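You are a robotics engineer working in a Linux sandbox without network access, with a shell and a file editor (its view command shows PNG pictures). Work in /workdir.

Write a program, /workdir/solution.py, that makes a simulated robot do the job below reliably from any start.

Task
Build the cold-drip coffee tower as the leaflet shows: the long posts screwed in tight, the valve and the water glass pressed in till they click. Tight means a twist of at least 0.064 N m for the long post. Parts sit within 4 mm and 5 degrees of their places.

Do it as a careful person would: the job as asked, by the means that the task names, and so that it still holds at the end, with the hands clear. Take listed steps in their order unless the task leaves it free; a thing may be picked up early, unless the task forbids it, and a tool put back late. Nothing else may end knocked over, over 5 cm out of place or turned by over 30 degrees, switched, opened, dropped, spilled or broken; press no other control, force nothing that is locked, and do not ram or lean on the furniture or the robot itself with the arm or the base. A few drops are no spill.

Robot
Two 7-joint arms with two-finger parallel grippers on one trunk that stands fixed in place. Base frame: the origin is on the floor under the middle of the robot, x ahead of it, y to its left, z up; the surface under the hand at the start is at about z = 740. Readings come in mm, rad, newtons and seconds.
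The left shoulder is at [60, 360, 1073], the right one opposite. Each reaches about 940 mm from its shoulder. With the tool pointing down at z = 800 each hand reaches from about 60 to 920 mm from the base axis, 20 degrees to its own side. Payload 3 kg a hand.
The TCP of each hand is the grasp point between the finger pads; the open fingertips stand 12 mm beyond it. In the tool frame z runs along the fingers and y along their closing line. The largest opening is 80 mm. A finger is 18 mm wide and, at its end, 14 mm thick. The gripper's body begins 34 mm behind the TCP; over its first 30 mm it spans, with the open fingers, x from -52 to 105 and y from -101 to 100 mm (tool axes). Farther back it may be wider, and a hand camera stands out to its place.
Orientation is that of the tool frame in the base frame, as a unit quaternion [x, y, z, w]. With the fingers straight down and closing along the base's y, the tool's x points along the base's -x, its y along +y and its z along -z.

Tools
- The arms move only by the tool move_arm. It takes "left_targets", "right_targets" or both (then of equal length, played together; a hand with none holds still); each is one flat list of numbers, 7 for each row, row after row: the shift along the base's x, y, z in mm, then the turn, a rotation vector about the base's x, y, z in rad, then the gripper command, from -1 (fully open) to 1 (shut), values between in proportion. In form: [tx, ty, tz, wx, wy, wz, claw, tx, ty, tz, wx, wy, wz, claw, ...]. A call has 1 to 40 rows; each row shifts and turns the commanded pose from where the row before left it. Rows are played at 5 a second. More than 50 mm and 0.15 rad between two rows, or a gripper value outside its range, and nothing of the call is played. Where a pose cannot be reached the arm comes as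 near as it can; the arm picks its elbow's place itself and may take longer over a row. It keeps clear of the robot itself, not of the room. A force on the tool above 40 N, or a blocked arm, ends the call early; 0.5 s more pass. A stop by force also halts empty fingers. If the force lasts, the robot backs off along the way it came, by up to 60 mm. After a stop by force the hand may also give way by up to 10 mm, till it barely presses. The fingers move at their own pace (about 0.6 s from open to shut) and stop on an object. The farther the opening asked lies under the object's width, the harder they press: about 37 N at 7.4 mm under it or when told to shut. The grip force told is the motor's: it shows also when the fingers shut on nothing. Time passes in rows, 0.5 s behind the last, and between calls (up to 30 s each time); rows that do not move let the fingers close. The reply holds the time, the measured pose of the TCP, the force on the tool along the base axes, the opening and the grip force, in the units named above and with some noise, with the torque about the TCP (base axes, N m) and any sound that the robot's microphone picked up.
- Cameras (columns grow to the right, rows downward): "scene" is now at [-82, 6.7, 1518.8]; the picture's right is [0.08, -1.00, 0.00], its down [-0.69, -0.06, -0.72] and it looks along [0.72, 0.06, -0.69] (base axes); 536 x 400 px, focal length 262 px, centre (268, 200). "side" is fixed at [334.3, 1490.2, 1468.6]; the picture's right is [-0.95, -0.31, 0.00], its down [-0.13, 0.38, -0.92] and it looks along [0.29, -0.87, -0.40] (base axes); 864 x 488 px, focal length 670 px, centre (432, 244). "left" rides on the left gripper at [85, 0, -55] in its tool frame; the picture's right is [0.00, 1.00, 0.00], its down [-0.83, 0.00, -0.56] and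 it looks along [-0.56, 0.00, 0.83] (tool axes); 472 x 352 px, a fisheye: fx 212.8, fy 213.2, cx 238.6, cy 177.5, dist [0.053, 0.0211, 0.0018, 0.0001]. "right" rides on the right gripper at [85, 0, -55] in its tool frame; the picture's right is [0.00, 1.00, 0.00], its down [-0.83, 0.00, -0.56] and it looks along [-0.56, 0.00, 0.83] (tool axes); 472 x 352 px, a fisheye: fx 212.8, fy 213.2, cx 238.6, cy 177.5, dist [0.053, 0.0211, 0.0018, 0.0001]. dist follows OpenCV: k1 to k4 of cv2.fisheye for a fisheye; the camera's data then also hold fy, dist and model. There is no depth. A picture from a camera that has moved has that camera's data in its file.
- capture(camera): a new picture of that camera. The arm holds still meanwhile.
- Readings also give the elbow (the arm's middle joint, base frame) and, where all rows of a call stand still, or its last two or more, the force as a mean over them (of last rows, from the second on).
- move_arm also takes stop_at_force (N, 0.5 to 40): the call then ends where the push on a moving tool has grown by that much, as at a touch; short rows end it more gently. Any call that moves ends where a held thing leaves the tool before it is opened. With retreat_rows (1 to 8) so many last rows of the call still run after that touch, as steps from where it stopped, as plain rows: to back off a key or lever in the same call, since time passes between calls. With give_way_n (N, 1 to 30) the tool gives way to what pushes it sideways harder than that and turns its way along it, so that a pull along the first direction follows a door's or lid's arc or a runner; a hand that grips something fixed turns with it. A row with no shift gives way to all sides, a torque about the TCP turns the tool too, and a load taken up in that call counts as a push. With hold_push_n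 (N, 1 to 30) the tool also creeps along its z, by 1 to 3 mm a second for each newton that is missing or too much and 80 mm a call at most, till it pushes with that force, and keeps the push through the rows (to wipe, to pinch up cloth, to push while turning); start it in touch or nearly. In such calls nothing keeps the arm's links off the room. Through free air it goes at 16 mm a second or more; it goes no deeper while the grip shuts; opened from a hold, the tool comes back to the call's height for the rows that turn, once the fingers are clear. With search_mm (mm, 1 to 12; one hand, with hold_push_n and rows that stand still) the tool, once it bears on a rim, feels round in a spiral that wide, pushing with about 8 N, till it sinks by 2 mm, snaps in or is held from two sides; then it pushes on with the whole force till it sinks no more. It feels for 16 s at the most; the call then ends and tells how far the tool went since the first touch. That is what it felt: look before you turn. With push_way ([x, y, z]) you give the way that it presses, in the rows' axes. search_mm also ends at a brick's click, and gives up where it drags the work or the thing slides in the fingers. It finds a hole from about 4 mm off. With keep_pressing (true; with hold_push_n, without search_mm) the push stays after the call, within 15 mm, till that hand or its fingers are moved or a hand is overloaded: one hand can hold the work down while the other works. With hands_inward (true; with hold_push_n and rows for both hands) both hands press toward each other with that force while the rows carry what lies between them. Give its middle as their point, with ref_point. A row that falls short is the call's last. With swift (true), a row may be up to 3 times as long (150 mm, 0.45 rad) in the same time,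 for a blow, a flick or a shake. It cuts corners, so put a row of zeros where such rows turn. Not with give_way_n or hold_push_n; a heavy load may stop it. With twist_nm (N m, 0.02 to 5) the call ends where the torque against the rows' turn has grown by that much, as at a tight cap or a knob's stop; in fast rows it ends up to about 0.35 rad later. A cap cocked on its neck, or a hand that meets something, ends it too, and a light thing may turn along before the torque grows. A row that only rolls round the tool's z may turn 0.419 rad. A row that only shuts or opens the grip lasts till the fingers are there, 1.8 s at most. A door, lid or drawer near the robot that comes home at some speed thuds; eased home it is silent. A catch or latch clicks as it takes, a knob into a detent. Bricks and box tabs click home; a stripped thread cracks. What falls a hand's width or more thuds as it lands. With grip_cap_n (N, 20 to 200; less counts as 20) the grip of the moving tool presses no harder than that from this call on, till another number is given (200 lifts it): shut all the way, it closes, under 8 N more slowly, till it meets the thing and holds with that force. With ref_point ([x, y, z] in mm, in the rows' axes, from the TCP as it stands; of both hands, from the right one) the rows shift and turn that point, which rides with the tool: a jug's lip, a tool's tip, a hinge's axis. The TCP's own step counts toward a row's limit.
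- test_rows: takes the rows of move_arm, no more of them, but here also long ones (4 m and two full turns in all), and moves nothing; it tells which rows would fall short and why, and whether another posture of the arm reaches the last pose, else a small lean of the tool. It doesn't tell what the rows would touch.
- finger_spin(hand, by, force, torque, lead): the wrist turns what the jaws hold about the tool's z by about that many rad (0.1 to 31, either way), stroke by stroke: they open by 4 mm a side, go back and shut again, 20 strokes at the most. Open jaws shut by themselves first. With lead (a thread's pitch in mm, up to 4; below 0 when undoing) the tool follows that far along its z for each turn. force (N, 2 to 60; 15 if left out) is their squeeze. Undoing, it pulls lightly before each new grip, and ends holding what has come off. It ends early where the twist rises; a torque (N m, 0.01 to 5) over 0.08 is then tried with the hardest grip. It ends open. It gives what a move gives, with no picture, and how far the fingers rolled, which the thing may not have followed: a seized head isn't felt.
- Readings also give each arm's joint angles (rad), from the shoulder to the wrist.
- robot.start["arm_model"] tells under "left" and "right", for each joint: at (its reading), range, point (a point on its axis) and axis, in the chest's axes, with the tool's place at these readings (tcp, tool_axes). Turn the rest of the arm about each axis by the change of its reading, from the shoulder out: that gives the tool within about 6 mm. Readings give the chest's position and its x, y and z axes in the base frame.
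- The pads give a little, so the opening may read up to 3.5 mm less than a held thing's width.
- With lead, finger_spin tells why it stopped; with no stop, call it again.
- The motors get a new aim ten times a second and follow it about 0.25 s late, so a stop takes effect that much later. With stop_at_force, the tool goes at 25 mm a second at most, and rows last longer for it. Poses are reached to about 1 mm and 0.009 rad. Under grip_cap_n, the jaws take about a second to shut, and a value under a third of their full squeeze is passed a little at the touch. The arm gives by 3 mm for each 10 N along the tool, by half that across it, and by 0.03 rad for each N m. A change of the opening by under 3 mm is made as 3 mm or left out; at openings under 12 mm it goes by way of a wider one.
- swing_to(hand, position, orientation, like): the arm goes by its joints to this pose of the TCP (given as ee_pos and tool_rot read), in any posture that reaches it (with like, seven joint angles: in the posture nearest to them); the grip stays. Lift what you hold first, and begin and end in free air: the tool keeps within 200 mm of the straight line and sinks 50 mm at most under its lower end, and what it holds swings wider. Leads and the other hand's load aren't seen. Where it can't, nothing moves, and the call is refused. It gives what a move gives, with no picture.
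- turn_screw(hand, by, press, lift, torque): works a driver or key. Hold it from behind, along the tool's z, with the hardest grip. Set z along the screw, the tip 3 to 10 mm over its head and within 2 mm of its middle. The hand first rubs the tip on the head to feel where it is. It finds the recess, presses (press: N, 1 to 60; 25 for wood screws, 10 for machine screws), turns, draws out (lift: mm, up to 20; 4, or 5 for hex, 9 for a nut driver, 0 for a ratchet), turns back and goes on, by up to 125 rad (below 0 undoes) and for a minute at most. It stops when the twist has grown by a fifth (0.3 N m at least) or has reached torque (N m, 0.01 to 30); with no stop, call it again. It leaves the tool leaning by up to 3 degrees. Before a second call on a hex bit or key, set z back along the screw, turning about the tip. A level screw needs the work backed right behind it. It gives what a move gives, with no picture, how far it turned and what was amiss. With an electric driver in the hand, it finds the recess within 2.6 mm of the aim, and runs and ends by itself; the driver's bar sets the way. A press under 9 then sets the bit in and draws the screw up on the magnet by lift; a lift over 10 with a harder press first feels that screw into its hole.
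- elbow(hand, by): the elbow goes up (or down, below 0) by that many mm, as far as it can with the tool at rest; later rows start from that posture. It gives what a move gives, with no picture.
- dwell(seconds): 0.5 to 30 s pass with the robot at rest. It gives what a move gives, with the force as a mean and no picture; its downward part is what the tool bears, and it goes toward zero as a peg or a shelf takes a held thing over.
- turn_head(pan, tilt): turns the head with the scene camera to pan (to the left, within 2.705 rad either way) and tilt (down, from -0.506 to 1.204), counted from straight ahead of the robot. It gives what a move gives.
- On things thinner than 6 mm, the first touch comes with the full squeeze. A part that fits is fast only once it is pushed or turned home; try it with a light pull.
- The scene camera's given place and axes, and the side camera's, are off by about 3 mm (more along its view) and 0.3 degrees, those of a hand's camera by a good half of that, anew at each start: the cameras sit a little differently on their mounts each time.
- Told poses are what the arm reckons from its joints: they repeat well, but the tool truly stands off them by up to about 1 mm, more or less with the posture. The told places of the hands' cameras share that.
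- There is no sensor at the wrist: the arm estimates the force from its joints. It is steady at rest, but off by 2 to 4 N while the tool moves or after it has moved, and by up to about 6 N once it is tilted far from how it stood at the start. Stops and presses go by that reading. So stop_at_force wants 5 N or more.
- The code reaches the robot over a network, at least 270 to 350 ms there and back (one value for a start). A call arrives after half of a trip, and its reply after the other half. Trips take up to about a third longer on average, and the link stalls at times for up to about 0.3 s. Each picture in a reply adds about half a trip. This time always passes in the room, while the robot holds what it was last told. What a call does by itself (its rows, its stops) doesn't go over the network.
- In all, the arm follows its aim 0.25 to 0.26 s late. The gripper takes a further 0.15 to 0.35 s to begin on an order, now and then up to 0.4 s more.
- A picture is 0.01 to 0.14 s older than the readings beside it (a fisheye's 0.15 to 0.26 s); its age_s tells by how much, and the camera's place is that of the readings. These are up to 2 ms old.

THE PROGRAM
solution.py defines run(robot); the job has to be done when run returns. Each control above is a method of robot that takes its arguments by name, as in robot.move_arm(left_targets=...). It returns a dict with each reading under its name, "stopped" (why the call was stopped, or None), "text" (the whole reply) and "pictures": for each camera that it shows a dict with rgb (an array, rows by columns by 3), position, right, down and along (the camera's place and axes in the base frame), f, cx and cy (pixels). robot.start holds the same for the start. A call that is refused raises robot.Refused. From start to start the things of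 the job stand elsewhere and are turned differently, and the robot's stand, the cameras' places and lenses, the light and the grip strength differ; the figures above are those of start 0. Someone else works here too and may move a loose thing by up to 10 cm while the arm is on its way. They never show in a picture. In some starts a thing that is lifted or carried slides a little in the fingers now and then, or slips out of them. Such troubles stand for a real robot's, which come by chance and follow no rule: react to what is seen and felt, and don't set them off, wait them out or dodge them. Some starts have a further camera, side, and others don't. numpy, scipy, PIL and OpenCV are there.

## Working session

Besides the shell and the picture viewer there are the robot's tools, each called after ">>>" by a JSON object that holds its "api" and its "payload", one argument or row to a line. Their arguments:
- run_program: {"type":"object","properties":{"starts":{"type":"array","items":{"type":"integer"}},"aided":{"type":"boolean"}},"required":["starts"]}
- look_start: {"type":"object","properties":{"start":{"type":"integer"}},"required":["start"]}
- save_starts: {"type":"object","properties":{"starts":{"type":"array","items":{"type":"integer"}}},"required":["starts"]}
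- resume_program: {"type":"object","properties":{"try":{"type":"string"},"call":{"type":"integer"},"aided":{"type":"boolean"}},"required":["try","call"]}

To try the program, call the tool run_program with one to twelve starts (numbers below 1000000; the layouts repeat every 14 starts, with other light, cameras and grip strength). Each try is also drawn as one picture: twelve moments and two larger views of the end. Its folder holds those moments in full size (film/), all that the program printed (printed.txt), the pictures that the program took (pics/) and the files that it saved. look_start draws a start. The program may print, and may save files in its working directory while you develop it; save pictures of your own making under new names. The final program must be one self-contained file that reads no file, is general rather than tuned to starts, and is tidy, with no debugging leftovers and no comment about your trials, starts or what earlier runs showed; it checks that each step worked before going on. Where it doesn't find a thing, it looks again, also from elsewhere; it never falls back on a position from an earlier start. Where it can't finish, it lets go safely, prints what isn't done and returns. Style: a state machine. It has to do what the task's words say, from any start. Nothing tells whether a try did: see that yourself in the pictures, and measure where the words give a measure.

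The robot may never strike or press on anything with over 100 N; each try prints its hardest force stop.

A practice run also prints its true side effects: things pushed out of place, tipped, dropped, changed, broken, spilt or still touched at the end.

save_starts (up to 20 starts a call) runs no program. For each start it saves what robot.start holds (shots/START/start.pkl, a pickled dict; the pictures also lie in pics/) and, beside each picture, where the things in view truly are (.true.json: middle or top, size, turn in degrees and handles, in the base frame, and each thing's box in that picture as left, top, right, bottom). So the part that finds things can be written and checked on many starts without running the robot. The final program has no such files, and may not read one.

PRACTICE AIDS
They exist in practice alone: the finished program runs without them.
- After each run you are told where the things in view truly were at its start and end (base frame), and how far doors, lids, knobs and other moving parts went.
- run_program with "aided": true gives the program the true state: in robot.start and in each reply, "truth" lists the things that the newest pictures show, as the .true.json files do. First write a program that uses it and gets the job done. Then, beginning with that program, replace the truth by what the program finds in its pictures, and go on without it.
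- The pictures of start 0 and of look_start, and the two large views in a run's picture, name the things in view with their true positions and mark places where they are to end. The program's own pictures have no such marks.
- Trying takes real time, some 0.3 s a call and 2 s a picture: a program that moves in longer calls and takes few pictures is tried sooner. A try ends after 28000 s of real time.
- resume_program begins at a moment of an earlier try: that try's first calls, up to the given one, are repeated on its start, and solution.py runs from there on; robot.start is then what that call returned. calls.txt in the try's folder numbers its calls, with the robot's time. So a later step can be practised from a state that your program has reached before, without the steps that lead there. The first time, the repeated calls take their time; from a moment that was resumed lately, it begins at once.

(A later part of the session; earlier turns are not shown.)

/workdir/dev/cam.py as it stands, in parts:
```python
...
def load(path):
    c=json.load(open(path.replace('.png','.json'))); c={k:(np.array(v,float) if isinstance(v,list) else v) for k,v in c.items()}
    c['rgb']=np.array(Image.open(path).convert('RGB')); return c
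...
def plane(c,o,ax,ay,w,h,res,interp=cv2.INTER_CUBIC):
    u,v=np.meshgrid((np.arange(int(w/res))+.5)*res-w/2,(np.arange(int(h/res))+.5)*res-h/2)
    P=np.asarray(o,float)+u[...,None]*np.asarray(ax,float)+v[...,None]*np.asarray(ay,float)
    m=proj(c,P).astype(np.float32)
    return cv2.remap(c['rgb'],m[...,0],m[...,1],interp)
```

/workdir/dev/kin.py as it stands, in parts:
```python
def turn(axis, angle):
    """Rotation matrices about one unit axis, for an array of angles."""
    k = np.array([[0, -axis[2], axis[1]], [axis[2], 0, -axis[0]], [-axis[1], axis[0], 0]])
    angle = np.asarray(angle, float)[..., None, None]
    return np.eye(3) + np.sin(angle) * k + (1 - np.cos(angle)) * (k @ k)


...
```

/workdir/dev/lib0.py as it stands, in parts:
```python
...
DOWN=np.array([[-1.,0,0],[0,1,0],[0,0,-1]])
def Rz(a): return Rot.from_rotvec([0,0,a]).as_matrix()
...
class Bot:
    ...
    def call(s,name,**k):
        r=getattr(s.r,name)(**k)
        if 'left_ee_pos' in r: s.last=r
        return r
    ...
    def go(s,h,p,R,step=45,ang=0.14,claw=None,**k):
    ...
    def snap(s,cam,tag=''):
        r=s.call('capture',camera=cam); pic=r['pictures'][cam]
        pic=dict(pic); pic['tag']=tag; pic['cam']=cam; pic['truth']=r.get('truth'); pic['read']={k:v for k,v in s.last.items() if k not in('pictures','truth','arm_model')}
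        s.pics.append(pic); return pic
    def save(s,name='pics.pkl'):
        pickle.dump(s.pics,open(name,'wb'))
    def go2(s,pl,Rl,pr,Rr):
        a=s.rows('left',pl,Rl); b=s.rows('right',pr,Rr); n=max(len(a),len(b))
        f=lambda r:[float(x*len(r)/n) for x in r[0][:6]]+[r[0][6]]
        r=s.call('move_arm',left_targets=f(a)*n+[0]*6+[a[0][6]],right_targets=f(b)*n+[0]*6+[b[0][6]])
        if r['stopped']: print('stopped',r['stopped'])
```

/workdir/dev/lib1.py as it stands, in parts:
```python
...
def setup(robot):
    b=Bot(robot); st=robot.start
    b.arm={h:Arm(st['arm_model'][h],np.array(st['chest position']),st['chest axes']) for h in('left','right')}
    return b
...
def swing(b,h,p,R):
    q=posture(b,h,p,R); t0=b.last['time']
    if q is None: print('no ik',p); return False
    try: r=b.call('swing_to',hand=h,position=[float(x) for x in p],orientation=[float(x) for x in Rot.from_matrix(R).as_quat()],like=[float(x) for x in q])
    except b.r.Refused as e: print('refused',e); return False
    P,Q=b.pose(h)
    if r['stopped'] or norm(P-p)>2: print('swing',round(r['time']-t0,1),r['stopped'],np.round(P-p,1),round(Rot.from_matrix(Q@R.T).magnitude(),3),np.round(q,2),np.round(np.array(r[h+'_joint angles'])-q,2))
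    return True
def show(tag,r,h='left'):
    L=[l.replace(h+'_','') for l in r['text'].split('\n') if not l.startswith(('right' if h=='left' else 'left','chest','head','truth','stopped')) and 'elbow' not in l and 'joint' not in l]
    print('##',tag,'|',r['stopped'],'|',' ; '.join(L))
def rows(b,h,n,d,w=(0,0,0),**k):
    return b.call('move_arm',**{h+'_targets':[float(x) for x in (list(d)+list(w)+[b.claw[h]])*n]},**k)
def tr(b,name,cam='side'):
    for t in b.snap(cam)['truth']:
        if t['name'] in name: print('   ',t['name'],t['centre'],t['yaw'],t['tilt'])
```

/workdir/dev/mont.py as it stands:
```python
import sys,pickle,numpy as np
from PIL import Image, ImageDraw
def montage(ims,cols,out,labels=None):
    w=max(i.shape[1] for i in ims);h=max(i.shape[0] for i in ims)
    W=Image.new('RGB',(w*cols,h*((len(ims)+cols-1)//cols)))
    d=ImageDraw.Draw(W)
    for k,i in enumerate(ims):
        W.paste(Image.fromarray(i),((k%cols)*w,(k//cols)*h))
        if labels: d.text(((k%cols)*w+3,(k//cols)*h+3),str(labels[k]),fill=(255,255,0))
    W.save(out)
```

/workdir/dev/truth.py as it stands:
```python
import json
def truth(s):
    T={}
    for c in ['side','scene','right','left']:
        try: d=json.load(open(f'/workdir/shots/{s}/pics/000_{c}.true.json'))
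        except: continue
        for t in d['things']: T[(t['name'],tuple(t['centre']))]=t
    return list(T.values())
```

>>> {"api": "run_program", "payload": {
  "starts": [1,6,2,3,4,5,7,8],
  "aided": true
}}

```text
start 1: the program crashed; ended at 105 s after 61 calls; force stops 0; side effects: none; picture: runs/009_start1/film.png
truly, at the start (base frame, mm): tower base middle [734.0, 75.0, 749.0], turned -100.0 degrees; cup shelf middle [768.0, 442.0, 773.0], turned -85.0 degrees; top shelf middle [766.0, -318.0, 774.0], turned -90.0 degrees; short post middle [729.0, 299.0, 795.0], turned -85.0 degrees; short post middle [784.0, 304.0, 795.0], turned -85.0 degrees; short post middle [838.0, 309.0, 795.0], turned -85.0 degrees; coffee flask middle [654.0, -169.0, 786.0], turned 83.0 degrees; grounds cup middle [618.0, -439.0, 773.0], turned 69.0 degrees; drip screen middle [592.0, -339.0, 767.0], turned 87.0 degrees; walnut lid middle [648.0, 226.0, 760.0], turned 112.0 degrees; long post middle [643.0, 487.0, 819.0], turned -85.0 degrees; long post middle [649.0, 428.0, 819.0], turned -85.0 degrees; long post middle [654.0, 368.0, 819.0], turned -85.0 degrees; drip valve middle [774.0, -62.0, 752.0], turned -172.0 degrees; water glass middle [923.0, -144.0, 769.0], turned -33.0 degrees; post board middle [733.0, 390.0, 754.0], turned -85.0 degrees
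truly, at the end (base frame, mm): tower base middle [734.0, 75.0, 749.0], turned -100.0 degrees; cup shelf middle [768.0, 442.0, 773.0], turned -85.0 degrees; top shelf middle [766.0, -318.0, 774.0], turned -90.0 degrees; short post middle [729.0, 299.0, 795.0], turned -85.0 degrees; short post middle [784.0, 304.0, 795.0], turned -85.0 degrees; short post middle [838.0, 309.0, 795.0], turned -85.0 degrees; coffee flask middle [654.0, -169.0, 786.0], turned 83.0 degrees; grounds cup middle [618.0, -439.0, 773.0], turned 69.0 degrees; drip screen middle [592.0, -339.0, 767.0], turned 87.0 degrees; walnut lid middle [648.0, 226.0, 760.0], turned 112.0 degrees; long post middle [643.0, 487.0, 819.0], turned -85.0 degrees; long post middle [649.0, 428.0, 819.0], turned -85.0 degrees; long post middle [654.0, 368.0, 819.0], turned -85.0 degrees; drip valve middle [774.0, -62.0, 752.0], turned -172.0 degrees; water glass middle [923.0, -144.0, 769.0], turned -33.0 degrees; gingham towel middle [1003.0, -344.0, 762.0], its own corners [[1118.0, -258.0, 741.0], [1047.0, -356.0, 741.0], [900.0, -411.0, 741.0], [1022.0, -236.0, 753.0]], 25% lying open
Traceback (most recent call last):
  File "solution.py", line 186, in run
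    b.go(h,p,R,step=25); b.call('dwell',seconds=2); diff('at '+n,[h])
                                                    ~~~~^^^^^^^^^^^^^
  File "solution.py", line 168, in diff
    if norm(np.array(t['centre'])-n['centre'])>3 or abs(t['tilt']-n['tilt'])>3:
                                                        ~^^^^^^^^
KeyError: 'tilt'

start 6: the program ran to its end; ended at 135 s after 86 calls; force stops 0; side effects: none; picture: runs/009_start6/film.png
truly, at the start (base frame, mm): tower base middle [739.0, 76.0, 749.0], turned -83.0 degrees; cup shelf middle [794.0, 425.0, 773.0], turned -91.0 degrees; top shelf middle [810.0, -261.0, 774.0], turned -82.0 degrees; short post middle [740.0, 287.0, 795.0], turned -91.0 degrees; short post middle [795.0, 286.0, 795.0], turned -91.0 degrees; short post middle [850.0, 286.0, 795.0], turned -91.0 degrees; coffee flask middle [582.0, 2.0, 776.0], turned -103.0 degrees; grounds cup middle [659.0, -230.0, 785.0], turned -82.0 degrees; drip screen middle [686.0, -294.0, 767.0], turned -159.0 degrees; walnut lid middle [624.0, 223.0, 760.0], turned -40.0 degrees; long post middle [675.0, 483.0, 819.0], turned -91.0 degrees; long post middle [674.0, 423.0, 819.0], turned -91.0 degrees; long post middle [673.0, 363.0, 819.0], turned -91.0 degrees; drip valve middle [623.0, -81.0, 754.0], turned 173.0 degrees; water glass middle [780.0, -134.0, 779.0], turned 25.0 degrees; post board middle [753.0, 377.0, 754.0], turned -91.0 degrees
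truly, at the end (base frame, mm): tower base middle [739.0, 76.0, 749.0], turned -83.0 degrees; cup shelf middle [794.0, 425.0, 773.0], turned -91.0 degrees; top shelf middle [810.0, -261.0, 774.0], turned -82.0 degrees; short post middle [740.0, 287.0, 795.0], turned -91.0 degrees; short post middle [795.0, 286.0, 795.0], turned -91.0 degrees; short post middle [850.0, 286.0, 795.0], turned -91.0 degrees; coffee flask middle [582.0, 2.0, 776.0], turned -103.0 degrees; grounds cup middle [659.0, -230.0, 785.0], turned -82.0 degrees; drip screen middle [686.0, -294.0, 767.0], turned -159.0 degrees; walnut lid middle [624.0, 223.0, 760.0], turned -40.0 degrees; long post middle [675.0, 483.0, 819.0], turned -91.0 degrees; long post middle [674.0, 423.0, 819.0], turned -91.0 degrees; long post middle [673.0, 363.0, 819.0], turned -91.0 degrees; drip valve middle [623.0, -81.0, 754.0], turned 173.0 degrees; water glass middle [780.0, -134.0, 779.0], turned 25.0 degrees; post board middle [753.0, 377.0, 754.0], turned -91.0 degrees

start 2: the program ran to its end; ended at 138 s after 86 calls; force stops 0; side effects: none; picture: runs/009_start2/film.png
truly, at the start (base frame, mm): tower base middle [777.0, 51.0, 749.0], turned -70.0 degrees; cup shelf middle [850.0, 377.0, 773.0], turned -88.0 degrees; top shelf middle [871.0, -324.0, 774.0], turned -85.0 degrees; short post middle [802.0, 237.0, 795.0], turned -88.0 degrees; short post middle [857.0, 239.0, 795.0], turned -88.0 degrees; short post middle [912.0, 240.0, 795.0], turned -88.0 degrees; coffee flask middle [722.0, -136.0, 782.0], turned 94.0 degrees; grounds cup middle [625.0, -263.0, 767.0], turned 101.0 degrees; drip screen middle [738.0, -436.0, 764.0], turned -19.0 degrees; walnut lid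 middle [745.0, 204.0, 764.0], turned 99.0 degrees; long post middle [729.0, 430.0, 819.0], turned -88.0 degrees; long post middle [730.0, 370.0, 819.0], turned -88.0 degrees; long post middle [732.0, 310.0, 819.0], turned -88.0 degrees; drip valve middle [899.0, -224.0, 762.0], turned -110.0 degrees; water glass middle [792.0, -117.0, 771.0], turned 66.0 degrees; glassware board middle [812.0, -282.0, 769.0], turned -85.0 degrees
truly, at the end (base frame, mm): tower base middle [777.0, 51.0, 749.0], turned -70.0 degrees; cup shelf middle [850.0, 377.0, 773.0], turned -88.0 degrees; top shelf middle [871.0, -324.0, 774.0], turned -85.0 degrees; short post middle [802.0, 237.0, 795.0], turned -88.0 degrees; short post middle [857.0, 239.0, 795.0], turned -88.0 degrees; short post middle [912.0, 240.0, 795.0], turned -88.0 degrees; coffee flask middle [722.0, -136.0, 782.0], turned 94.0 degrees; grounds cup middle [625.0, -263.0, 767.0], turned 101.0 degrees; drip screen middle [655.0, -480.0, 757.0], turned -30.0 degrees; walnut lid middle [745.0, 204.0, 764.0], turned 99.0 degrees; long post middle [729.0, 430.0, 819.0], turned -88.0 degrees; long post middle [730.0, 370.0, 819.0], turned -88.0 degrees; long post middle [732.0, 310.0, 819.0], turned -88.0 degrees; drip valve middle [899.0, -224.0, 762.0], turned -110.0 degrees; water glass middle [792.0, -117.0, 771.0], turned 66.0 degrees
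swing 2.1 None [-0.2  1.2 -1.6] 0.006 [ 0.16  0.88  0.28  1.04 -0.23  1.25 -3.05] [-0.   -0.    0.01  0.01 -0.01 -0.01  0.01]
MOVED at at drip screen 111 drip screen [738.0, -436.0, 764.0] 26 -> [655.0, -480.0, 757.0] 0

start 3: the program ran to its end; ended at 143 s after 86 calls; force stops 0; side effects: none; picture: runs/009_start3/film.png
truly, at the start (base frame, mm): tower base middle [735.0, 122.0, 749.0], turned -102.0 degrees; cup shelf middle [812.0, 469.0, 773.0], turned -93.0 degrees; top shelf middle [802.0, -226.0, 774.0], turned -92.0 degrees; short post middle [754.0, 333.0, 795.0], turned -93.0 degrees; short post middle [809.0, 330.0, 795.0], turned -93.0 degrees; short post middle [863.0, 328.0, 795.0], turned -93.0 degrees; coffee flask middle [599.0, -23.0, 782.0], turned 166.0 degrees; grounds cup middle [620.0, -234.0, 783.0], turned 85.0 degrees; drip screen middle [661.0, -365.0, 757.0], turned 74.0 degrees; walnut lid middle [889.0, 264.0, 760.0], turned -26.0 degrees; long post middle [694.0, 530.0, 819.0], turned -93.0 degrees; long post middle [692.0, 470.0, 819.0], turned -93.0 degrees; long post middle [689.0, 411.0, 819.0], turned -93.0 degrees; drip valve middle [577.0, 120.0, 752.0], turned -148.0 degrees; water glass middle [810.0, -47.0, 779.0], turned -75.0 degrees; glassware board middle [748.0, -177.0, 769.0], turned -92.0 degrees
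truly, at the end (base frame, mm): tower base middle [735.0, 122.0, 749.0], turned -102.0 degrees; cup shelf middle [812.0, 469.0, 773.0], turned -93.0 degrees; top shelf middle [802.0, -226.0, 774.0], turned -92.0 degrees; short post middle [754.0, 333.0, 795.0], turned -93.0 degrees; short post middle [809.0, 330.0, 795.0], turned -93.0 degrees; short post middle [863.0, 328.0, 795.0], turned -93.0 degrees; coffee flask middle [599.0, -23.0, 782.0], turned 166.0 degrees; grounds cup middle [620.0, -234.0, 783.0], turned 85.0 degrees; drip screen middle [661.0, -365.0, 757.0], turned 74.0 degrees; walnut lid middle [889.0, 264.0, 760.0], turned -26.0 degrees; long post middle [694.0, 530.0, 819.0], turned -93.0 degrees; long post middle [692.0, 470.0, 819.0], turned -93.0 degrees; long post middle [689.0, 411.0, 819.0], turned -93.0 degrees; drip valve middle [577.0, 120.0, 752.0], turned -148.0 degrees; water glass middle [810.0, -47.0, 779.0], turned -75.0 degrees; post board middle [770.0, 422.0, 754.0], turned -93.0 degrees

start 4: the program crashed; ended at 108 s after 61 calls; force stops 0; side effects: none; picture: runs/009_start4/film.png
truly, at the start (base frame, mm): tower base middle [728.0, 60.0, 749.0], turned -72.0 degrees; cup shelf middle [795.0, 406.0, 773.0], turned -105.0 degrees; top shelf middle [777.0, -297.0, 774.0], turned -94.0 degrees; short post middle [708.0, 286.0, 795.0], turned -105.0 degrees; short post middle [761.0, 272.0, 795.0], turned -105.0 degrees; short post middle [814.0, 257.0, 795.0], turned -105.0 degrees; coffee flask middle [604.0, -113.0, 786.0], turned 139.0 degrees; grounds cup middle [636.0, -235.0, 785.0], turned -94.0 degrees; drip screen middle [560.0, -306.0, 761.0], turned -23.0 degrees; walnut lid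 middle [756.0, 210.0, 760.0], turned -10.0 degrees; long post middle [694.0, 492.0, 819.0], turned -105.0 degrees; long post middle [678.0, 435.0, 819.0], turned -105.0 degrees; long post middle [662.0, 377.0, 819.0], turned -105.0 degrees; drip valve middle [559.0, 29.0, 752.0], turned 146.0 degrees; water glass middle [906.0, -176.0, 769.0], turned -87.0 degrees; glassware board middle [726.0, -246.0, 769.0], turned -94.0 degrees
truly, at the end (base frame, mm): tower base middle [728.0, 60.0, 749.0], turned -72.0 degrees; cup shelf middle [795.0, 406.0, 773.0], turned -105.0 degrees; top shelf middle [777.0, -297.0, 774.0], turned -94.0 degrees; short post middle [708.0, 286.0, 795.0], turned -105.0 degrees; short post middle [761.0, 272.0, 795.0], turned -106.0 degrees; short post middle [814.0, 257.0, 795.0], turned -105.0 degrees; coffee flask middle [604.0, -113.0, 786.0], turned 139.0 degrees; grounds cup middle [636.0, -235.0, 785.0], turned -94.0 degrees; drip screen middle [560.0, -306.0, 761.0], turned -23.0 degrees; walnut lid middle [756.0, 210.0, 760.0], turned -10.0 degrees; long post middle [694.0, 492.0, 819.0], turned -105.0 degrees; long post middle [678.0, 435.0, 819.0], turned -105.0 degrees; long post middle [662.0, 377.0, 819.0], turned -105.0 degrees; drip valve middle [559.0, 29.0, 752.0], turned 146.0 degrees; water glass middle [906.0, -176.0, 769.0], turned -87.0 degrees; gingham towel middle [1003.0, -344.0, 762.0], its own corners [[1118.0, -258.0, 741.0], [1047.0, -356.0, 741.0], [900.0, -411.0, 741.0], [1022.0, -236.0, 753.0]], 25% lying open
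Traceback (most recent call last):
  File "solution.py", line 186, in run
    b.go(h,p,R,step=25); b.call('dwell',seconds=2); diff('at '+n,[h])
                                                    ~~~~^^^^^^^^^^^^^
  File "solution.py", line 168, in diff
    if norm(np.array(t['centre'])-n['centre'])>3 or abs(t['tilt']-n['tilt'])>3:
                                                        ~^^^^^^^^
KeyError: 'tilt'

start 5: the program ran to its end; ended at 137 s after 86 calls; force stops 0; side effects: none; picture: runs/009_start5/film.png
truly, at the start (base frame, mm): tower base middle [706.0, 3.0, 749.0], turned -67.0 degrees; cup shelf middle [800.0, 376.0, 773.0], turned -89.0 degrees; top shelf middle [805.0, -372.0, 774.0], turned -110.0 degrees; short post middle [750.0, 237.0, 795.0], turned -89.0 degrees; short post middle [805.0, 238.0, 795.0], turned -89.0 degrees; short post middle [860.0, 239.0, 795.0], turned -89.0 degrees; coffee flask middle [697.0, -160.0, 786.0], turned -97.0 degrees; grounds cup middle [687.0, -273.0, 785.0], turned -110.0 degrees; drip screen middle [643.0, -333.0, 767.0], turned -74.0 degrees; walnut lid middle [602.0, 164.0, 754.0], turned -115.0 degrees; long post middle [679.0, 431.0, 819.0], turned -89.0 degrees; long post middle [680.0, 371.0, 819.0], turned -89.0 degrees; long post middle [681.0, 311.0, 819.0], turned -89.0 degrees; drip valve middle [828.0, -235.0, 762.0], turned 56.0 degrees; water glass middle [897.0, -151.0, 771.0], turned -32.0 degrees; post board middle [761.0, 327.0, 754.0], turned -89.0 degrees
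truly, at the end (base frame, mm): tower base middle [706.0, 3.0, 749.0], turned -67.0 degrees; cup shelf middle [800.0, 376.0, 773.0], turned -89.0 degrees; top shelf middle [805.0, -372.0, 774.0], turned -110.0 degrees; short post middle [750.0, 237.0, 795.0], turned -89.0 degrees; short post middle [805.0, 238.0, 795.0], turned -89.0 degrees; short post middle [860.0, 239.0, 795.0], turned -89.0 degrees; coffee flask middle [697.0, -160.0, 786.0], turned -97.0 degrees; grounds cup middle [687.0, -273.0, 785.0], turned -110.0 degrees; drip screen middle [643.0, -333.0, 767.0], turned -74.0 degrees; walnut lid middle [602.0, 164.0, 754.0], turned -115.0 degrees; long post middle [679.0, 431.0, 819.0], turned -89.0 degrees; long post middle [680.0, 371.0, 819.0], turned -89.0 degrees; long post middle [681.0, 311.0, 819.0], turned -89.0 degrees; drip valve middle [828.0, -235.0, 762.0], turned 56.0 degrees; water glass middle [897.0, -151.0, 771.0], turned -32.0 degrees; post board middle [761.0, 327.0, 754.0], turned -89.0 degrees

start 7: the program ran to its end; ended at 132 s after 79 calls; force stops 0; side effects: none; picture: runs/009_start7/film.png
truly, at the start (base frame, mm): tower base middle [728.0, 77.0, 749.0], turned -80.0 degrees; cup shelf middle [802.0, 433.0, 773.0], turned -86.0 degrees; top shelf middle [821.0, -306.0, 774.0], turned -97.0 degrees; short post middle [761.0, 291.0, 795.0], turned -86.0 degrees; short post middle [816.0, 295.0, 795.0], turned -86.0 degrees; short post middle [870.0, 299.0, 795.0], turned -86.0 degrees; coffee flask middle [627.0, -137.0, 782.0], turned -22.0 degrees; grounds cup middle [661.0, -403.0, 773.0], turned 23.0 degrees; drip screen middle [612.0, -209.0, 757.0], turned 160.0 degrees; walnut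 lid middle [887.0, 237.0, 760.0], turned -164.0 degrees; long post middle [679.0, 480.0, 819.0], turned -86.0 degrees; long post middle [683.0, 420.0, 819.0], turned -86.0 degrees; long post middle [687.0, 361.0, 819.0], turned -86.0 degrees; drip valve middle [594.0, 56.0, 752.0], turned 136.0 degrees; water glass middle [911.0, 77.0, 769.0], turned -116.0 degrees; post board middle [766.0, 381.0, 754.0], turned -86.0 degrees
truly, at the end (base frame, mm): tower base middle [728.0, 77.0, 749.0], turned -80.0 degrees; cup shelf middle [802.0, 433.0, 773.0], turned -86.0 degrees; top shelf middle [821.0, -306.0, 774.0], turned -97.0 degrees; short post middle [761.0, 291.0, 795.0], turned -86.0 degrees; short post middle [816.0, 295.0, 795.0], turned -86.0 degrees; short post middle [870.0, 299.0, 795.0], turned -86.0 degrees; coffee flask middle [627.0, -137.0, 782.0], turned -22.0 degrees; grounds cup middle [661.0, -403.0, 773.0], turned 23.0 degrees; drip screen middle [612.0, -209.0, 757.0], turned 160.0 degrees; walnut lid middle [887.0, 237.0, 760.0], turned -164.0 degrees; long post middle [679.0, 480.0, 819.0], turned -86.0 degrees; long post middle [683.0, 420.0, 819.0], turned -86.0 degrees; long post middle [687.0, 361.0, 819.0], turned -86.0 degrees; drip valve middle [594.0, 56.0, 752.0], turned 136.0 degrees; water glass middle [911.0, 77.0, 769.0], turned -116.0 degrees; post board middle [766.0, 381.0, 754.0], turned -86.0 degrees
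no ik [np.float64(911.0), np.float64(77.0), 960]

start 8: the program crashed; ended at 111 s after 63 calls; force stops 0; side effects: none; picture: runs/009_start8/film.png
truly, at the start (base frame, mm): tower base middle [737.0, -3.0, 749.0], turned -90.0 degrees; cup shelf middle [803.0, 386.0, 773.0], turned -90.0 degrees; top shelf middle [806.0, -372.0, 774.0], turned -102.0 degrees; short post middle [751.0, 247.0, 795.0], turned -90.0 degrees; short post middle [806.0, 247.0, 795.0], turned -90.0 degrees; short post middle [861.0, 247.0, 795.0], turned -90.0 degrees; coffee flask middle [672.0, -202.0, 786.0], turned -34.0 degrees; grounds cup middle [676.0, -290.0, 785.0], turned -102.0 degrees; drip screen middle [615.0, -343.0, 767.0], turned -99.0 degrees; walnut lid middle [630.0, 232.0, 764.0], turned -141.0 degrees; long post middle [683.0, 442.0, 819.0], turned -90.0 degrees; long post middle [683.0, 382.0, 819.0], turned -90.0 degrees; long post middle [683.0, 322.0, 819.0], turned -90.0 degrees; drip valve middle [616.0, -106.0, 752.0], turned 36.0 degrees; water glass middle [915.0, -232.0, 779.0], turned -163.0 degrees; post board middle [763.0, 337.0, 754.0], turned -90.0 degrees
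truly, at the end (base frame, mm): tower base middle [737.0, -3.0, 749.0], turned -90.0 degrees; cup shelf middle [803.0, 386.0, 773.0], turned -90.0 degrees; top shelf middle [806.0, -372.0, 774.0], turned -102.0 degrees; short post middle [751.0, 247.0, 795.0], turned -90.0 degrees; short post middle [806.0, 247.0, 795.0], turned -90.0 degrees; short post middle [861.0, 247.0, 795.0], turned -90.0 degrees; coffee flask middle [672.0, -202.0, 786.0], turned -34.0 degrees; grounds cup middle [676.0, -290.0, 785.0], turned -102.0 degrees; drip screen middle [615.0, -343.0, 767.0], turned -99.0 degrees; walnut lid middle [630.0, 232.0, 764.0], turned -141.0 degrees; long post middle [683.0, 442.0, 819.0], turned -90.0 degrees; long post middle [683.0, 382.0, 819.0], turned -90.0 degrees; long post middle [683.0, 322.0, 819.0], turned -90.0 degrees; drip valve middle [616.0, -106.0, 752.0], turned 36.0 degrees; water glass middle [915.0, -232.0, 779.0], turned -163.0 degrees; gingham towel middle [1004.0, -394.0, 763.0], its own corners [[1118.0, -309.0, 741.0], [1047.0, -406.0, 741.0], [900.0, -461.0, 741.0], [1021.0, -284.0, 751.0]], 25% lying open
Traceback (most recent call last):
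  File "solution.py", line 187, in run
    b.go(h,[p[0],p[1],960],R); diff('after '+n,[h])
                               ~~~~^^^^^^^^^^^^^^^^
  File "solution.py", line 168, in diff
    if norm(np.array(t['centre'])-n['centre'])>3 or abs(t['tilt']-n['tilt'])>3:
                                                        ~^^^^^^^^
KeyError: 'tilt'
```

```bash
cd /workdir && cat > dev/e8.py <<'E'
def run(robot):
    b=setup(robot)
    T={t['name']:np.array(t['centre']) for t in robot.start['truth']}
    c=T['tower base']; h='left'
    b.go2([450,400,1020],DOWN,[450,-450,1020],DOWN)
    b.claw[h]=1; rows(b,h,1,(0,0,0))
    R=DOWN
    swing(b,h,[c[0],c[1],850],R)
    def touch(tag,xy,z0):
        b.go(h,[*xy,z0+15],R); b.go(h,[*xy,z0],R,step=10); b.call('dwell',seconds=.5)
        r=rows(b,h,14,(0,0,-1.5),stop_at_force=5); r2=b.call('dwell',seconds=1)
        print(tag,r['stopped'],r['left_ee_pos'],r2['left_ee_pos'],r2['left_contact_force'])
        rows(b,h,2,(0,0,10))
    touch('recess',c[:2],775)
    touch('top',c[:2]+[-55,0],778)
    touch('table',c[:2]+[-105,0],762)
    # grip between recess and rim, closing along x
    R=Rz(-math.pi/2)@DOWN
    b.claw[h]=-0.7; b.go(h,[c[0]-55,c[1],800],R); b.snap(h,'pre')
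    b.go(h,[c[0]-55,c[1],766.5],R,step=10,stop_at_force=8)
    b.claw[h]=1; show('close',rows(b,h,1,(0,0,0))); b.snap(h,'closed')
    b.call('dwell',seconds=1); f0=np.array(b.last['left_contact_force']); m0=np.array(b.last['left_moment'])
    show('drag',rows(b,h,8,(-10,0,0))); tr(b,['tower base'],h)
    show('turn',rows(b,h,8,(0,0,0),(0,0,.1),ref_point=[55,0,0])); tr(b,['tower base'],h)
    show('rest',b.call('dwell',seconds=1))
    rows(b,h,4,(0,0,4)); show('lifted',b.call('dwell',seconds=2)); tr(b,['tower base'],h)
    rows(b,h,4,(0,0,-4),stop_at_force=8)
    b.claw[h]=-0.7; rows(b,h,1,(0,0,0)); rows(b,h,3,(0,0,40)); tr(b,['tower base'],h)
    b.save()
E
cat dev/lib0.py dev/kin.py dev/lib1.py dev/e8.py > solution.py
```

```text
(no output)
```

>>> {"api": "run_program", "payload": {
  "starts": [1],
  "aided": true
}}

```text
start 1: the program ran to its end; ended at 66 s after 39 calls; force stops 0; side effects: none; picture: runs/010_start1/film.png
truly, at the start (base frame, mm): tower base middle [734.0, 75.0, 749.0], turned -100.0 degrees; cup shelf middle [768.0, 442.0, 773.0], turned -85.0 degrees; top shelf middle [766.0, -318.0, 774.0], turned -90.0 degrees; short post middle [729.0, 299.0, 795.0], turned -85.0 degrees; short post middle [784.0, 304.0, 795.0], turned -85.0 degrees; short post middle [838.0, 309.0, 795.0], turned -85.0 degrees; coffee flask middle [654.0, -169.0, 786.0], turned 83.0 degrees; grounds cup middle [618.0, -439.0, 773.0], turned 69.0 degrees; drip screen middle [592.0, -339.0, 767.0], turned 87.0 degrees; walnut lid middle [648.0, 226.0, 760.0], turned 112.0 degrees; long post middle [643.0, 487.0, 819.0], turned -85.0 degrees; long post middle [649.0, 428.0, 819.0], turned -85.0 degrees; long post middle [654.0, 368.0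, 819.0], turned -85.0 degrees; drip valve middle [774.0, -62.0, 752.0], turned -172.0 degrees; water glass middle [923.0, -144.0, 769.0], turned -33.0 degrees; post board middle [733.0, 390.0, 754.0], turned -85.0 degrees
truly, at the end (base frame, mm): tower base middle [659.0, 79.0, 749.0], turned -73.0 degrees; cup shelf middle [768.0, 442.0, 773.0], turned -85.0 degrees; top shelf middle [766.0, -318.0, 774.0], turned -90.0 degrees; short post middle [729.0, 299.0, 795.0], turned -85.0 degrees; short post middle [784.0, 304.0, 795.0], turned -85.0 degrees; short post middle [838.0, 309.0, 795.0], turned -85.0 degrees; coffee flask middle [654.0, -169.0, 786.0], turned 83.0 degrees; grounds cup middle [618.0, -439.0, 773.0], turned 69.0 degrees; drip screen middle [592.0, -339.0, 767.0], turned 87.0 degrees; walnut lid middle [648.0, 226.0, 760.0], turned 112.0 degrees; long post middle [643.0, 487.0, 819.0], turned -85.0 degrees; long post middle [649.0, 428.0, 819.0], turned -85.0 degrees; long post middle [654.0, 368.0, 819.0], turned -85.0 degrees; drip valve middle [774.0, -62.0, 752.0], turned -172.0 degrees; water glass middle [923.0, -144.0, 769.0], turned -33.0 degrees; glassware board middle [711.0, -271.0, 769.0], turned -90.0 degrees
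recess stopped in row 11 (left hand): the force on the tool changed by as much as was asked; the commanded pose now lies on the row's line, as far along as the tool got [734.7, 74.9, 761.8] [734.7, 74.9, 761.8] [0.0, 0.4, 0.9]
top stopped in row 9 (left hand): the force on the tool changed by as much as was asked; the commanded pose now lies on the row's line, as far along as the tool got [679.4, 74.4, 769.1] [679.5, 74.4, 769.1] [0.0, 2.0, 1.0]
table stopped in row 9 (left hand): the force on the tool changed by as much as was asked; the commanded pose now lies on the row's line, as far along as the tool got [629.2, 74.7, 751.4] [629.3, 74.7, 751.4] [1.4, -0.3, 1.2]
## close | None | time: 45.1 ; ee_pos: [678.9, 75.5, 766.5] ; tool_rot: [0.71, 0.705, 0.0, 0.0] ; contact_force: [-2.9, 0.6, 1.4] ; mean force: [-1.79, 0.57, 0.67] ; moment: [0.02, 0.39, -0.27] ; finger_gap: 49.8 ; grip_force: 29.7
## drag | None | time: 49.8 ; ee_pos: [601.1, 76.9, 765.2] ; tool_rot: [0.705, 0.709, 0.001, -0.001] ; contact_force: [2.3, 0.8, 1.3] ; moment: [0.01, -0.01, 0.03] ; finger_gap: 49.4 ; grip_force: 27.7
    tower base [656.0, 78.0, 749.0] -103.0 0
## turn | None | time: 52.7 ; ee_pos: [616.4, 35.4, 765.7] ; tool_rot: [0.376, 0.927, -0.001, 0.0] ; contact_force: [1.1, -2.6, -0.9] ; moment: [0.04, 0.15, -0.03] ; finger_gap: 50.9 ; grip_force: 30.5
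    tower base [658.0, 71.0, 749.0] -74.0 0
## rest | None | time: 55.0 ; ee_pos: [616.1, 35.9, 765.8] ; tool_rot: [0.377, 0.926, 0.0, -0.001] ; contact_force: [0.4, -2.3, -1.0] ; mean force: [0.44, -2.29, -0.92] ; moment: [0.22, -0.01, -0.05] ; finger_gap: 50.9 ; grip_force: 29.9
## lifted | None | time: 59.4 ; ee_pos: [616.3, 36.4, 782.7] ; tool_rot: [0.374, 0.928, -0.001, 0.002] ; contact_force: [-0.3, 0.2, 0.0] ; mean force: [-0.22, 0.22, 0.05] ; moment: [0.02, 0.09, -0.02] ; finger_gap: 0.0 ; grip_force: 22.2
    tower base [660.0, 79.0, 749.0] -73.0 0
    tower base [659.0, 79.0, 749.0] -73.0 0
```

```bash
cd /workdir
mkdir -p src && cat > src/s0_base.py <<'E'
"""Builds the cold-drip coffee tower.

The hand cameras find the parts by fitting models of them to the pictures. A planner picks a grip that
suits both where a part lies and where it goes, and lays the part down in between if there is none.
A state machine takes the leaflet's steps in turn and checks each before the next. Units: mm, rad, N.
"""
import math
from functools import cached_property

import cv2
import numpy as np
from numpy.linalg import inv, norm
from scipy.spatial.transform import Rotation

# ---------------------------------------------------------------------------------------------- geometry

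X, Y, Z = np.eye(3)


def unit(v):
    v = np.asarray(v, float)
    return v / np.maximum(norm(v, axis=-1, keepdims=True), 1e-12)


def mul(R, v):
    return (R @ np.asarray(v, float)[..., None])[..., 0]


def turn(axis, angle):
    """Rotation matrices about one unit axis, for an array of angles."""
    k = np.array([[0, -axis[2], axis[1]], [axis[2], 0, -axis[0]], [-axis[1], axis[0], 0]])
    angle = np.asarray(angle, float)[..., None, None]
    return np.eye(3) + np.sin(angle) * k + (1 - np.cos(angle)) * (k @ k)


def spin(rotvec):
    return Rotation.from_rotvec(rotvec).as_matrix()


def rotvec(R):
    return Rotation.from_matrix(R).as_rotvec()


def frame(p=(0, 0, 0), R=np.eye(3)):
    """4 x 4 poses from places and rotation matrices."""
    p, R = np.asarray(p, float), np.asarray(R, float)
    T = np.zeros(np.broadcast_shapes(p.shape[:-1], R.shape[:-2]) + (4, 4))
    T[..., :3, :3], T[..., :3, 3], T[..., 3, 3] = R, p, 1
    return T


def place(T, points):
    """Points (n, 3) given in the frames T (..., 4, 4), as (..., n, 3)."""
    return np.asarray(points) @ T[..., :3, :3].swapaxes(-1, -2) + T[..., None, :3, 3]


def axes(z, towards=X):
    """Rotation matrices with this z axis and the x axis as near to `towards` as it can be."""
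    z = unit(z)
    y = unit(np.cross(z, np.asarray(towards, float) + [0, 1e-5, 2e-5]))
    return np.stack([np.cross(y, z), y, np.broadcast_to(z, y.shape)], -1)


def grid(*ranges):
    return np.stack(np.meshgrid(*ranges, indexing='ij'), -1).reshape(-1, len(ranges))


def span(low, high, step):
    return np.linspace(low, high, max(1, math.ceil(abs(high - low) / step - 1e-9)) + 1)


def angle_between(u, v):
    return np.arccos(np.clip((unit(u) * unit(v)).sum(-1), -1, 1))


def heading(v):
    return np.arctan2(v[..., 1], v[..., 0])


E
cat > src/s1_shapes.py <<'E'
# ------------------------------------------------------------------------------------------------ shapes

WOOD, BIRCH, WALNUT, BRASS, GLASS, STEEL, WHITE, BLACK, FLOOR, CLOTH = range(10)


class Round:
    """A solid of revolution about z. Its profile runs outward, up and inward through corners
    (radius, height, material of the face that follows)."""
    CELL, MARGIN = 0.5, 30

    def __init__(self, *profile):
        self.a = np.array(profile, float)[:, :2]
        self.b = np.roll(self.a, -1, 0)
        self.material = np.array([corner[2] for corner in profile])
        self.normal = unit((self.b - self.a)[:, ::-1] * [1, -1])
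        self.faces = np.flatnonzero(self.a[:, 0] + self.b[:, 0] > 0)
        self.low, self.high = np.array([0, self.a[:, 1].min() - self.MARGIN]), self.a.max(0) + self.MARGIN

    @cached_property
    def table(self):
        """Signed distance and nearest material over a grid of radius and height."""
        ranges = [np.arange(low, high + self.CELL, self.CELL) for low, high in zip(self.low, self.high)]
        q = grid(*ranges)[:, None] + 1e-4
        a, d = self.a[self.faces], (self.b - self.a)[self.faces]
        t = np.clip(((q - a) * d).sum(-1) / (d * d).sum(-1), 0, 1)
        gap = norm(q - a - t[..., None] * d, axis=-1)
        t = (q[..., 1] - a[:, 1]) / (d[:, 1] + 1e-9)
        inside = ((t > 0) & (t < 1) & (a[:, 0] + t * d[:, 0] > q[..., 0])).sum(1) % 2
        size = [len(r) for r in ranges]
        return (gap.min(1) * (1 - 2 * inside)).reshape(size), self.material[self.faces][gap.argmin(1)].reshape(size)

    def probe(self, P):
        """Signed distance and nearest material at the points P."""
        r, z = np.hypot(P[..., 0], P[..., 1]), P[..., 2]
        near_r, near_z = np.minimum(r, self.high[0]), np.clip(z, self.low[1], self.high[1])
        cell = (near_r / self.CELL + 0.5).astype(int), ((near_z - self.low[1]) / self.CELL + 0.5).astype(int)
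        return self.table[0][cell] + np.hypot(r - near_r, z - near_z), self.table[1][cell]

    def surface(self, step):
        rings = []
        for a, b in zip(self.a[self.faces], self.b[self.faces]):
            for t in span(0, 1, step / norm(b - a))[:-1]:
                r, z = a + t * (b - a)
                angle = span(0, 2 * np.pi, min(step / max(r, 0.1), 1))[:-1]
                rings.append(np.c_[r * np.cos(angle), r * np.sin(angle), np.full(len(angle), z)])
        return np.concatenate(rings)

    def edges(self, eye, step):
        """Outlines and borders of materials seen from eye, as rows of point, tangent, outward way, material."""
        rows, aside, bearing = [], math.hypot(eye[0], eye[1]), math.atan2(eye[1], eye[0])

        def radial(angle, r, z):
            return np.stack(np.broadcast_arrays(r * np.cos(angle), r * np.sin(angle), z), -1)

        for i in self.faces:
            (r, z), (nr, nz), along = self.a[i], self.normal[i], self.b[i] - self.a[i]
            if r > 0:
                angle = bearing + span(0, 2 * np.pi, min(step / r, 0.5))[:-1]
                P, before, after = radial(angle, r, z), radial(angle, *self.normal[i - 1]), radial(angle, nr, nz)
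                sees_before, sees_after = (((eye - P) * n).sum(1) > 0 for n in (before, after))
                convex = self.normal[i - 1] @ along < -1e-6
                outline = (sees_before != sees_after) & convex
                border = sees_before & sees_after & (self.material[i - 1] != self.material[i])
                way = np.where(outline[:, None], before + after, radial(angle, *along))
                material = np.where(sees_before, self.material[i - 1], self.material[i])
                rows.append(np.c_[P, radial(angle + np.pi / 2, 1, 0), way, material][outline | border])
            cos = (nr * r - nz * (eye[2] - z)) / (nr * aside) if nr > 0.01 and aside > 0 else 2
            if abs(cos) < 1:
                count = max(1, round(norm(along) / step))
                t = (np.arange(count) + 0.5) / count
                for angle in bearing + math.acos(cos) * np.array([-1, 1]):
                    same = np.r_[radial(angle, *along), radial(angle, nr, nz), self.material[i]]
                    rows.append(np.c_[radial(angle, r + t * along[0], z + t * along[1]), np.tile(same, (count, 1))])
        return np.concatenate(rows)


class Block:
    """A box between two corners. Only the rim of its top face is looked for."""

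    def __init__(self, low, high, material=BLACK):
        self.low, self.high, self.material = np.array(low, float), np.array(high, float), material

    def probe(self, P):
        q = np.abs(P - (self.low + self.high) / 2) - (self.high - self.low) / 2
        return norm(np.maximum(q, 0), axis=-1) + np.minimum(q.max(-1), 0), np.full(q.shape[:-1], self.material)

    def surface(self, step):
        ranges = [span(low, high, step) for low, high in zip(self.low, self.high)]
        return np.concatenate([grid(*[r[[0, -1]] if i == k else r for i, r in enumerate(ranges)]) for k in range(3)])

    def edges(self, eye, step):
        (x0, y0, _), (x1, y1, z) = self.low, self.high
        corners, rows = np.array([[x0, y0, z], [x1, y0, z], [x1, y1, z], [x0, y1, z]]), []
        for a, b in zip(corners, np.roll(corners, -1, 0)):
            t = span(0, 1, 2 * step / norm(b - a))[1:-1, None]
            same = np.r_[b - a, np.cross(unit(b - a), Z), self.material]
            rows.append(np.c_[a + t * (b - a), np.tile(same, (len(t), 1))])
        return np.concatenate(rows)


class Model:
    """A rigid body: a main solid and further ones at offsets. Its origin is the middle of its foot."""

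    def __init__(self, main, *others):
        self.pieces = [(main, np.zeros(3))] + [(solid, np.array(at, float)) for solid, at in others]
        self.skins, self.templates = {}, {}
        points = self.surface(12)
        self.middle = (points.min(0) + points.max(0)) / 2 * (Z if isinstance(main, Round) else 1)
        self.radius = norm(points - self.middle, axis=1).max()

    def distance(self, P):
        return np.min([solid.probe(P - at)[0] for solid, at in self.pieces], 0)

    def surface(self, step):
        if step not in self.skins:
            self.skins[step] = np.concatenate([solid.surface(step) + at for solid, at in self.pieces])
        return self.skins[step]

    def edges(self, eye, step):
        """Points, tangents, outward ways and inner materials of the edges that the body doesn't hide itself."""
        rows = np.concatenate([solid.edges(eye - at, step) + np.r_[at, [0] * 7] for solid, at in self.pieces])
        P, tangent = rows[:, :3], unit(rows[:, 3:6])
        back = unit(eye - P)
        out = unit(np.cross(tangent, back))
        out *= np.sign((out * rows[:, 6:9]).sum(1))[:, None]
        ray = (P + 0.8 * out)[:, None] + np.geomspace(2.5, min(2 * self.radius, 150), 24)[:, None] * back[:, None]
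        seen = self.distance(ray).min(1) > -0.3
        return P[seen], tangent[seen], out[seen], rows[seen, 9].astype(int)

    def template(self, degrees):
        """How the main solid looks from this far off its axis, on the side of x: points about the middle,
        their materials and their weights, which are negative just outside the outline."""
        if degrees not in self.templates:
            solid, cell, count = self.pieces[0][0], max(self.radius / 28, 1), 90
            view = turn(Y, math.radians(degrees))
            ticks, depths = np.arange(-36, 37) * cell, span(self.radius, -self.radius, 1)
            P = (grid(ticks, ticks, depths) @ view.T).reshape(len(ticks) ** 2, -1, 3)
            gap, material = solid.probe(P + self.middle)
            hit, nearest = gap.min(1) < 0.2, gap.min(1)
            first = np.arange(len(P)), np.where(hit, (gap < 0.2).argmax(1), gap.argmin(1))
            rng = np.random.default_rng(0)
            inner = rng.choice(np.flatnonzero(hit), count)
            outer = rng.choice(np.flatnonzero((nearest > cell) & (nearest < 3 * cell + 3)), count)
            chosen = np.r_[inner, outer]
            self.templates[degrees] = P[first][chosen], material[first][chosen], np.repeat([1, -1], count) / count
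        return self.templates[degrees]


def ring(outer, inner, height, material):
    return Round((inner, 0, material), (outer, 0, material), (outer, height, material), (inner, height, BLACK))


def spot(radius):
    """The dark mouth of a hole."""
    return Round((0, -0.2, BLACK), (radius, -0.2, BLACK), (radius, 0, BLACK), (0, 0, BLACK))


def circle_of_three(z, start=0.0):
    return [np.array([62 * math.cos(a), 62 * math.sin(a), z]) for a in start + np.arange(3) * 2 * np.pi / 3]


def post(stud_radius, stud, length):
    return Model(Round((0, 0, STEEL), (stud_radius, 0, STEEL), (stud_radius, stud, BRASS), (7.4, stud, BRASS),
                       (7.4, length - 14, BRASS), (3.3, length - 14, STEEL), (3.3, length - 3, STEEL),
                       (2, length, STEEL), (0, length, STEEL)))


BASE = Model(Round((0, 0, WALNUT), (80, 0, WALNUT), (80, 18, WALNUT), (30, 18, BLACK), (30, 11, WOOD), (0, 11, WOOD)),
             *[(spot(5.3), at) for at in circle_of_three(18)])
CUP_SHELF = Model(ring(76, 26, 12, WALNUT), *[(spot(4), at) for at in circle_of_three(12)],
                  *[(ring(10, 5, 10, BRASS), at) for at in circle_of_three(12, np.pi / 3)])
TOP_SHELF = Model(Round((9, 0, WALNUT), (76, 0, WALNUT), (76, 12, WALNUT), (19, 12, BRASS), (19, 24, BRASS),
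                        (9, 24, BLACK)), *[(spot(4), at) for at in circle_of_three(12)])
LONG_POST, SHORT_POST = post(5, 11, 136), post(4, 10, 88)
FLASK = Model(Round((0, 0, GLASS), (27, 0, GLASS), (29, 2, GLASS), (29, 28, WHITE), (29, 37, GLASS), (29, 44, GLASS),
                    (19.5, 59, GLASS), (19.5, 72, GLASS), (17, 72, GLASS), (17, 59, GLASS), (26.5, 44, GLASS),
                    (26.5, 3, GLASS), (0, 3, GLASS)))
CUP = Model(Round((0, 0, GLASS), (4, 0, GLASS), (4.3, 9, GLASS), (25, 21, GLASS), (25, 46, GLASS), (29.5, 46, GLASS),
                  (29.5, 50, GLASS), (25, 50, GLASS), (25, 66, GLASS), (22.5, 66, GLASS), (22.5, 48, BLACK),
                  (0, 48, BLACK)))
SCREEN = Model(Round((0, 0, STEEL), (20.5, 0, STEEL), (20.5, 2, STEEL), (3, 2, STEEL), (3, 19, STEEL), (6.5, 19, STEEL),
                     (6.5, 34, STEEL), (0, 34, STEEL)))
VALVE = Model(Round((0, 0, STEEL), (1.7, 0, STEEL), (2.5, 10, STEEL), (8.3, 16, STEEL), (8.3, 40, BLACK),
                    (15, 40, BLACK), (15, 56, BLACK), (6, 56, BLACK), (6, 44, BLACK), (0, 44, BLACK)))
WATER_GLASS = Model(Round((0, 0, BRASS), (4, 0, BRASS), (5.6, 3, BRASS), (5.6, 11, GLASS), (24, 20, GLASS),
                          (29, 33, GLASS), (29, 79, GLASS), (26.5, 79, GLASS), (26.5, 33, GLASS), (22, 22, GLASS),
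                          (0, 14, GLASS)))
LID = Model(Round((0, 0, WALNUT), (24, 0, WALNUT), (24, 6, WALNUT), (29.5, 6, WALNUT), (29.5, 10, WALNUT),
                  (8, 14, BRASS), (8, 29, BRASS), (0, 29, BRASS)))


class Thing:
    """A model at a pose; T is None while it hasn't been found."""

    def __init__(self, name, model, T=None):
        self.name, self.model, self.T = name, model, T

    @property
    def middle(self):
        return place(self.T, [self.model.middle])[0]

    @property
    def axis(self):
        return self.T[:3, 2]

    def at(self, T):
        return Thing(self.name, self.model, T)

    def distance(self, P):
        return self.model.distance((P - self.T[:3, 3]) @ self.T[:3, :3])


E
cat > dev/lab.py <<'E'
"""offline helpers: exec the src modules into one namespace"""
import glob,pickle,sys,time,os
sys.path.insert(0,'/workdir/dev')
for f in sorted(glob.glob('/workdir/src/s*.py')):
    exec(compile(open(f).read(),f,'exec'),globals())
from mont import montage
from truth import truth
np.set_printoptions(suppress=True,precision=2,linewidth=170)
def L(r): return pickle.load(open('/workdir/runs/%s/pics.pkl'%r,'rb'))
MODELS={'tower base':BASE,'cup shelf':CUP_SHELF,'top shelf':TOP_SHELF,'long post':LONG_POST,'short post':SHORT_POST,'coffee flask':FLASK,'grounds cup':CUP,'drip screen':SCREEN,'drip valve':VALVE,'water glass':WATER_GLASS,'walnut lid':LID}
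E
python3 - <<'E'
import sys; sys.path.insert(0,'/workdir/dev')
from lab import *
from cam import proj,ray,plane
# table and leaflet geometry: orthomosaics
ims=[]
for s in (0,2):
    P=L('006_start%d'%s)
    for i in (5,2):
        im=plane(P[i],[850,100,740],[0,-1,0],[-1,0,0],1600,900,2).copy()
        for x in range(400,1301,100):
            for y in range(-700,901,100): cv2.circle(im,(int((900-y)/2),int((1300-x)/2)),2,(0,255,255) if x==500 or y==0 else (255,0,255),-1)
        ims.append(im)
montage(ims,2,'/workdir/v/a.png')
for s in (0,2,5):
    P=L('006_start%d'%s); print({k:v for k,v in P[0].items() if k not in('rgb','read','truth')}); print(P[1]['read'].keys()) if s==0 else 0
E
```

```text
{'position': array([ -82. ,    6.7, 1518.8]), 'right': array([ 0.08, -1.  ,  0.  ]), 'down': array([-0.69, -0.06, -0.72]), 'along': array([ 0.72,  0.06, -0.69]), 'f': 261.9, 'cx': 268.0, 'cy': 200.0, 'age_s': 0.037, 'tag': 'scene', 'cam': 'scene'}
dict_keys(['stopped', 'text', 'taken'])
{'position': array([ -81.8,   -0.4, 1518.7]), 'right': array([-0., -1.,  0.]), 'down': array([-0.69,  0.  , -0.72]), 'along': array([ 0.72, -0.  , -0.69]), 'f': 242.5, 'cx': 268.0, 'cy': 200.0, 'age_s': 0.017, 'tag': 'scene', 'cam': 'scene'}
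{'position': array([ -81.4,    7. , 1519.8]), 'right': array([ 0.08, -1.  ,  0.  ]), 'down': array([-0.68, -0.06, -0.73]), 'along': array([ 0.73,  0.06, -0.68]), 'f': 270.9, 'cx': 268.0, 'cy': 200.0, 'age_s': 0.031, 'tag': 'scene', 'cam': 'scene'}
```

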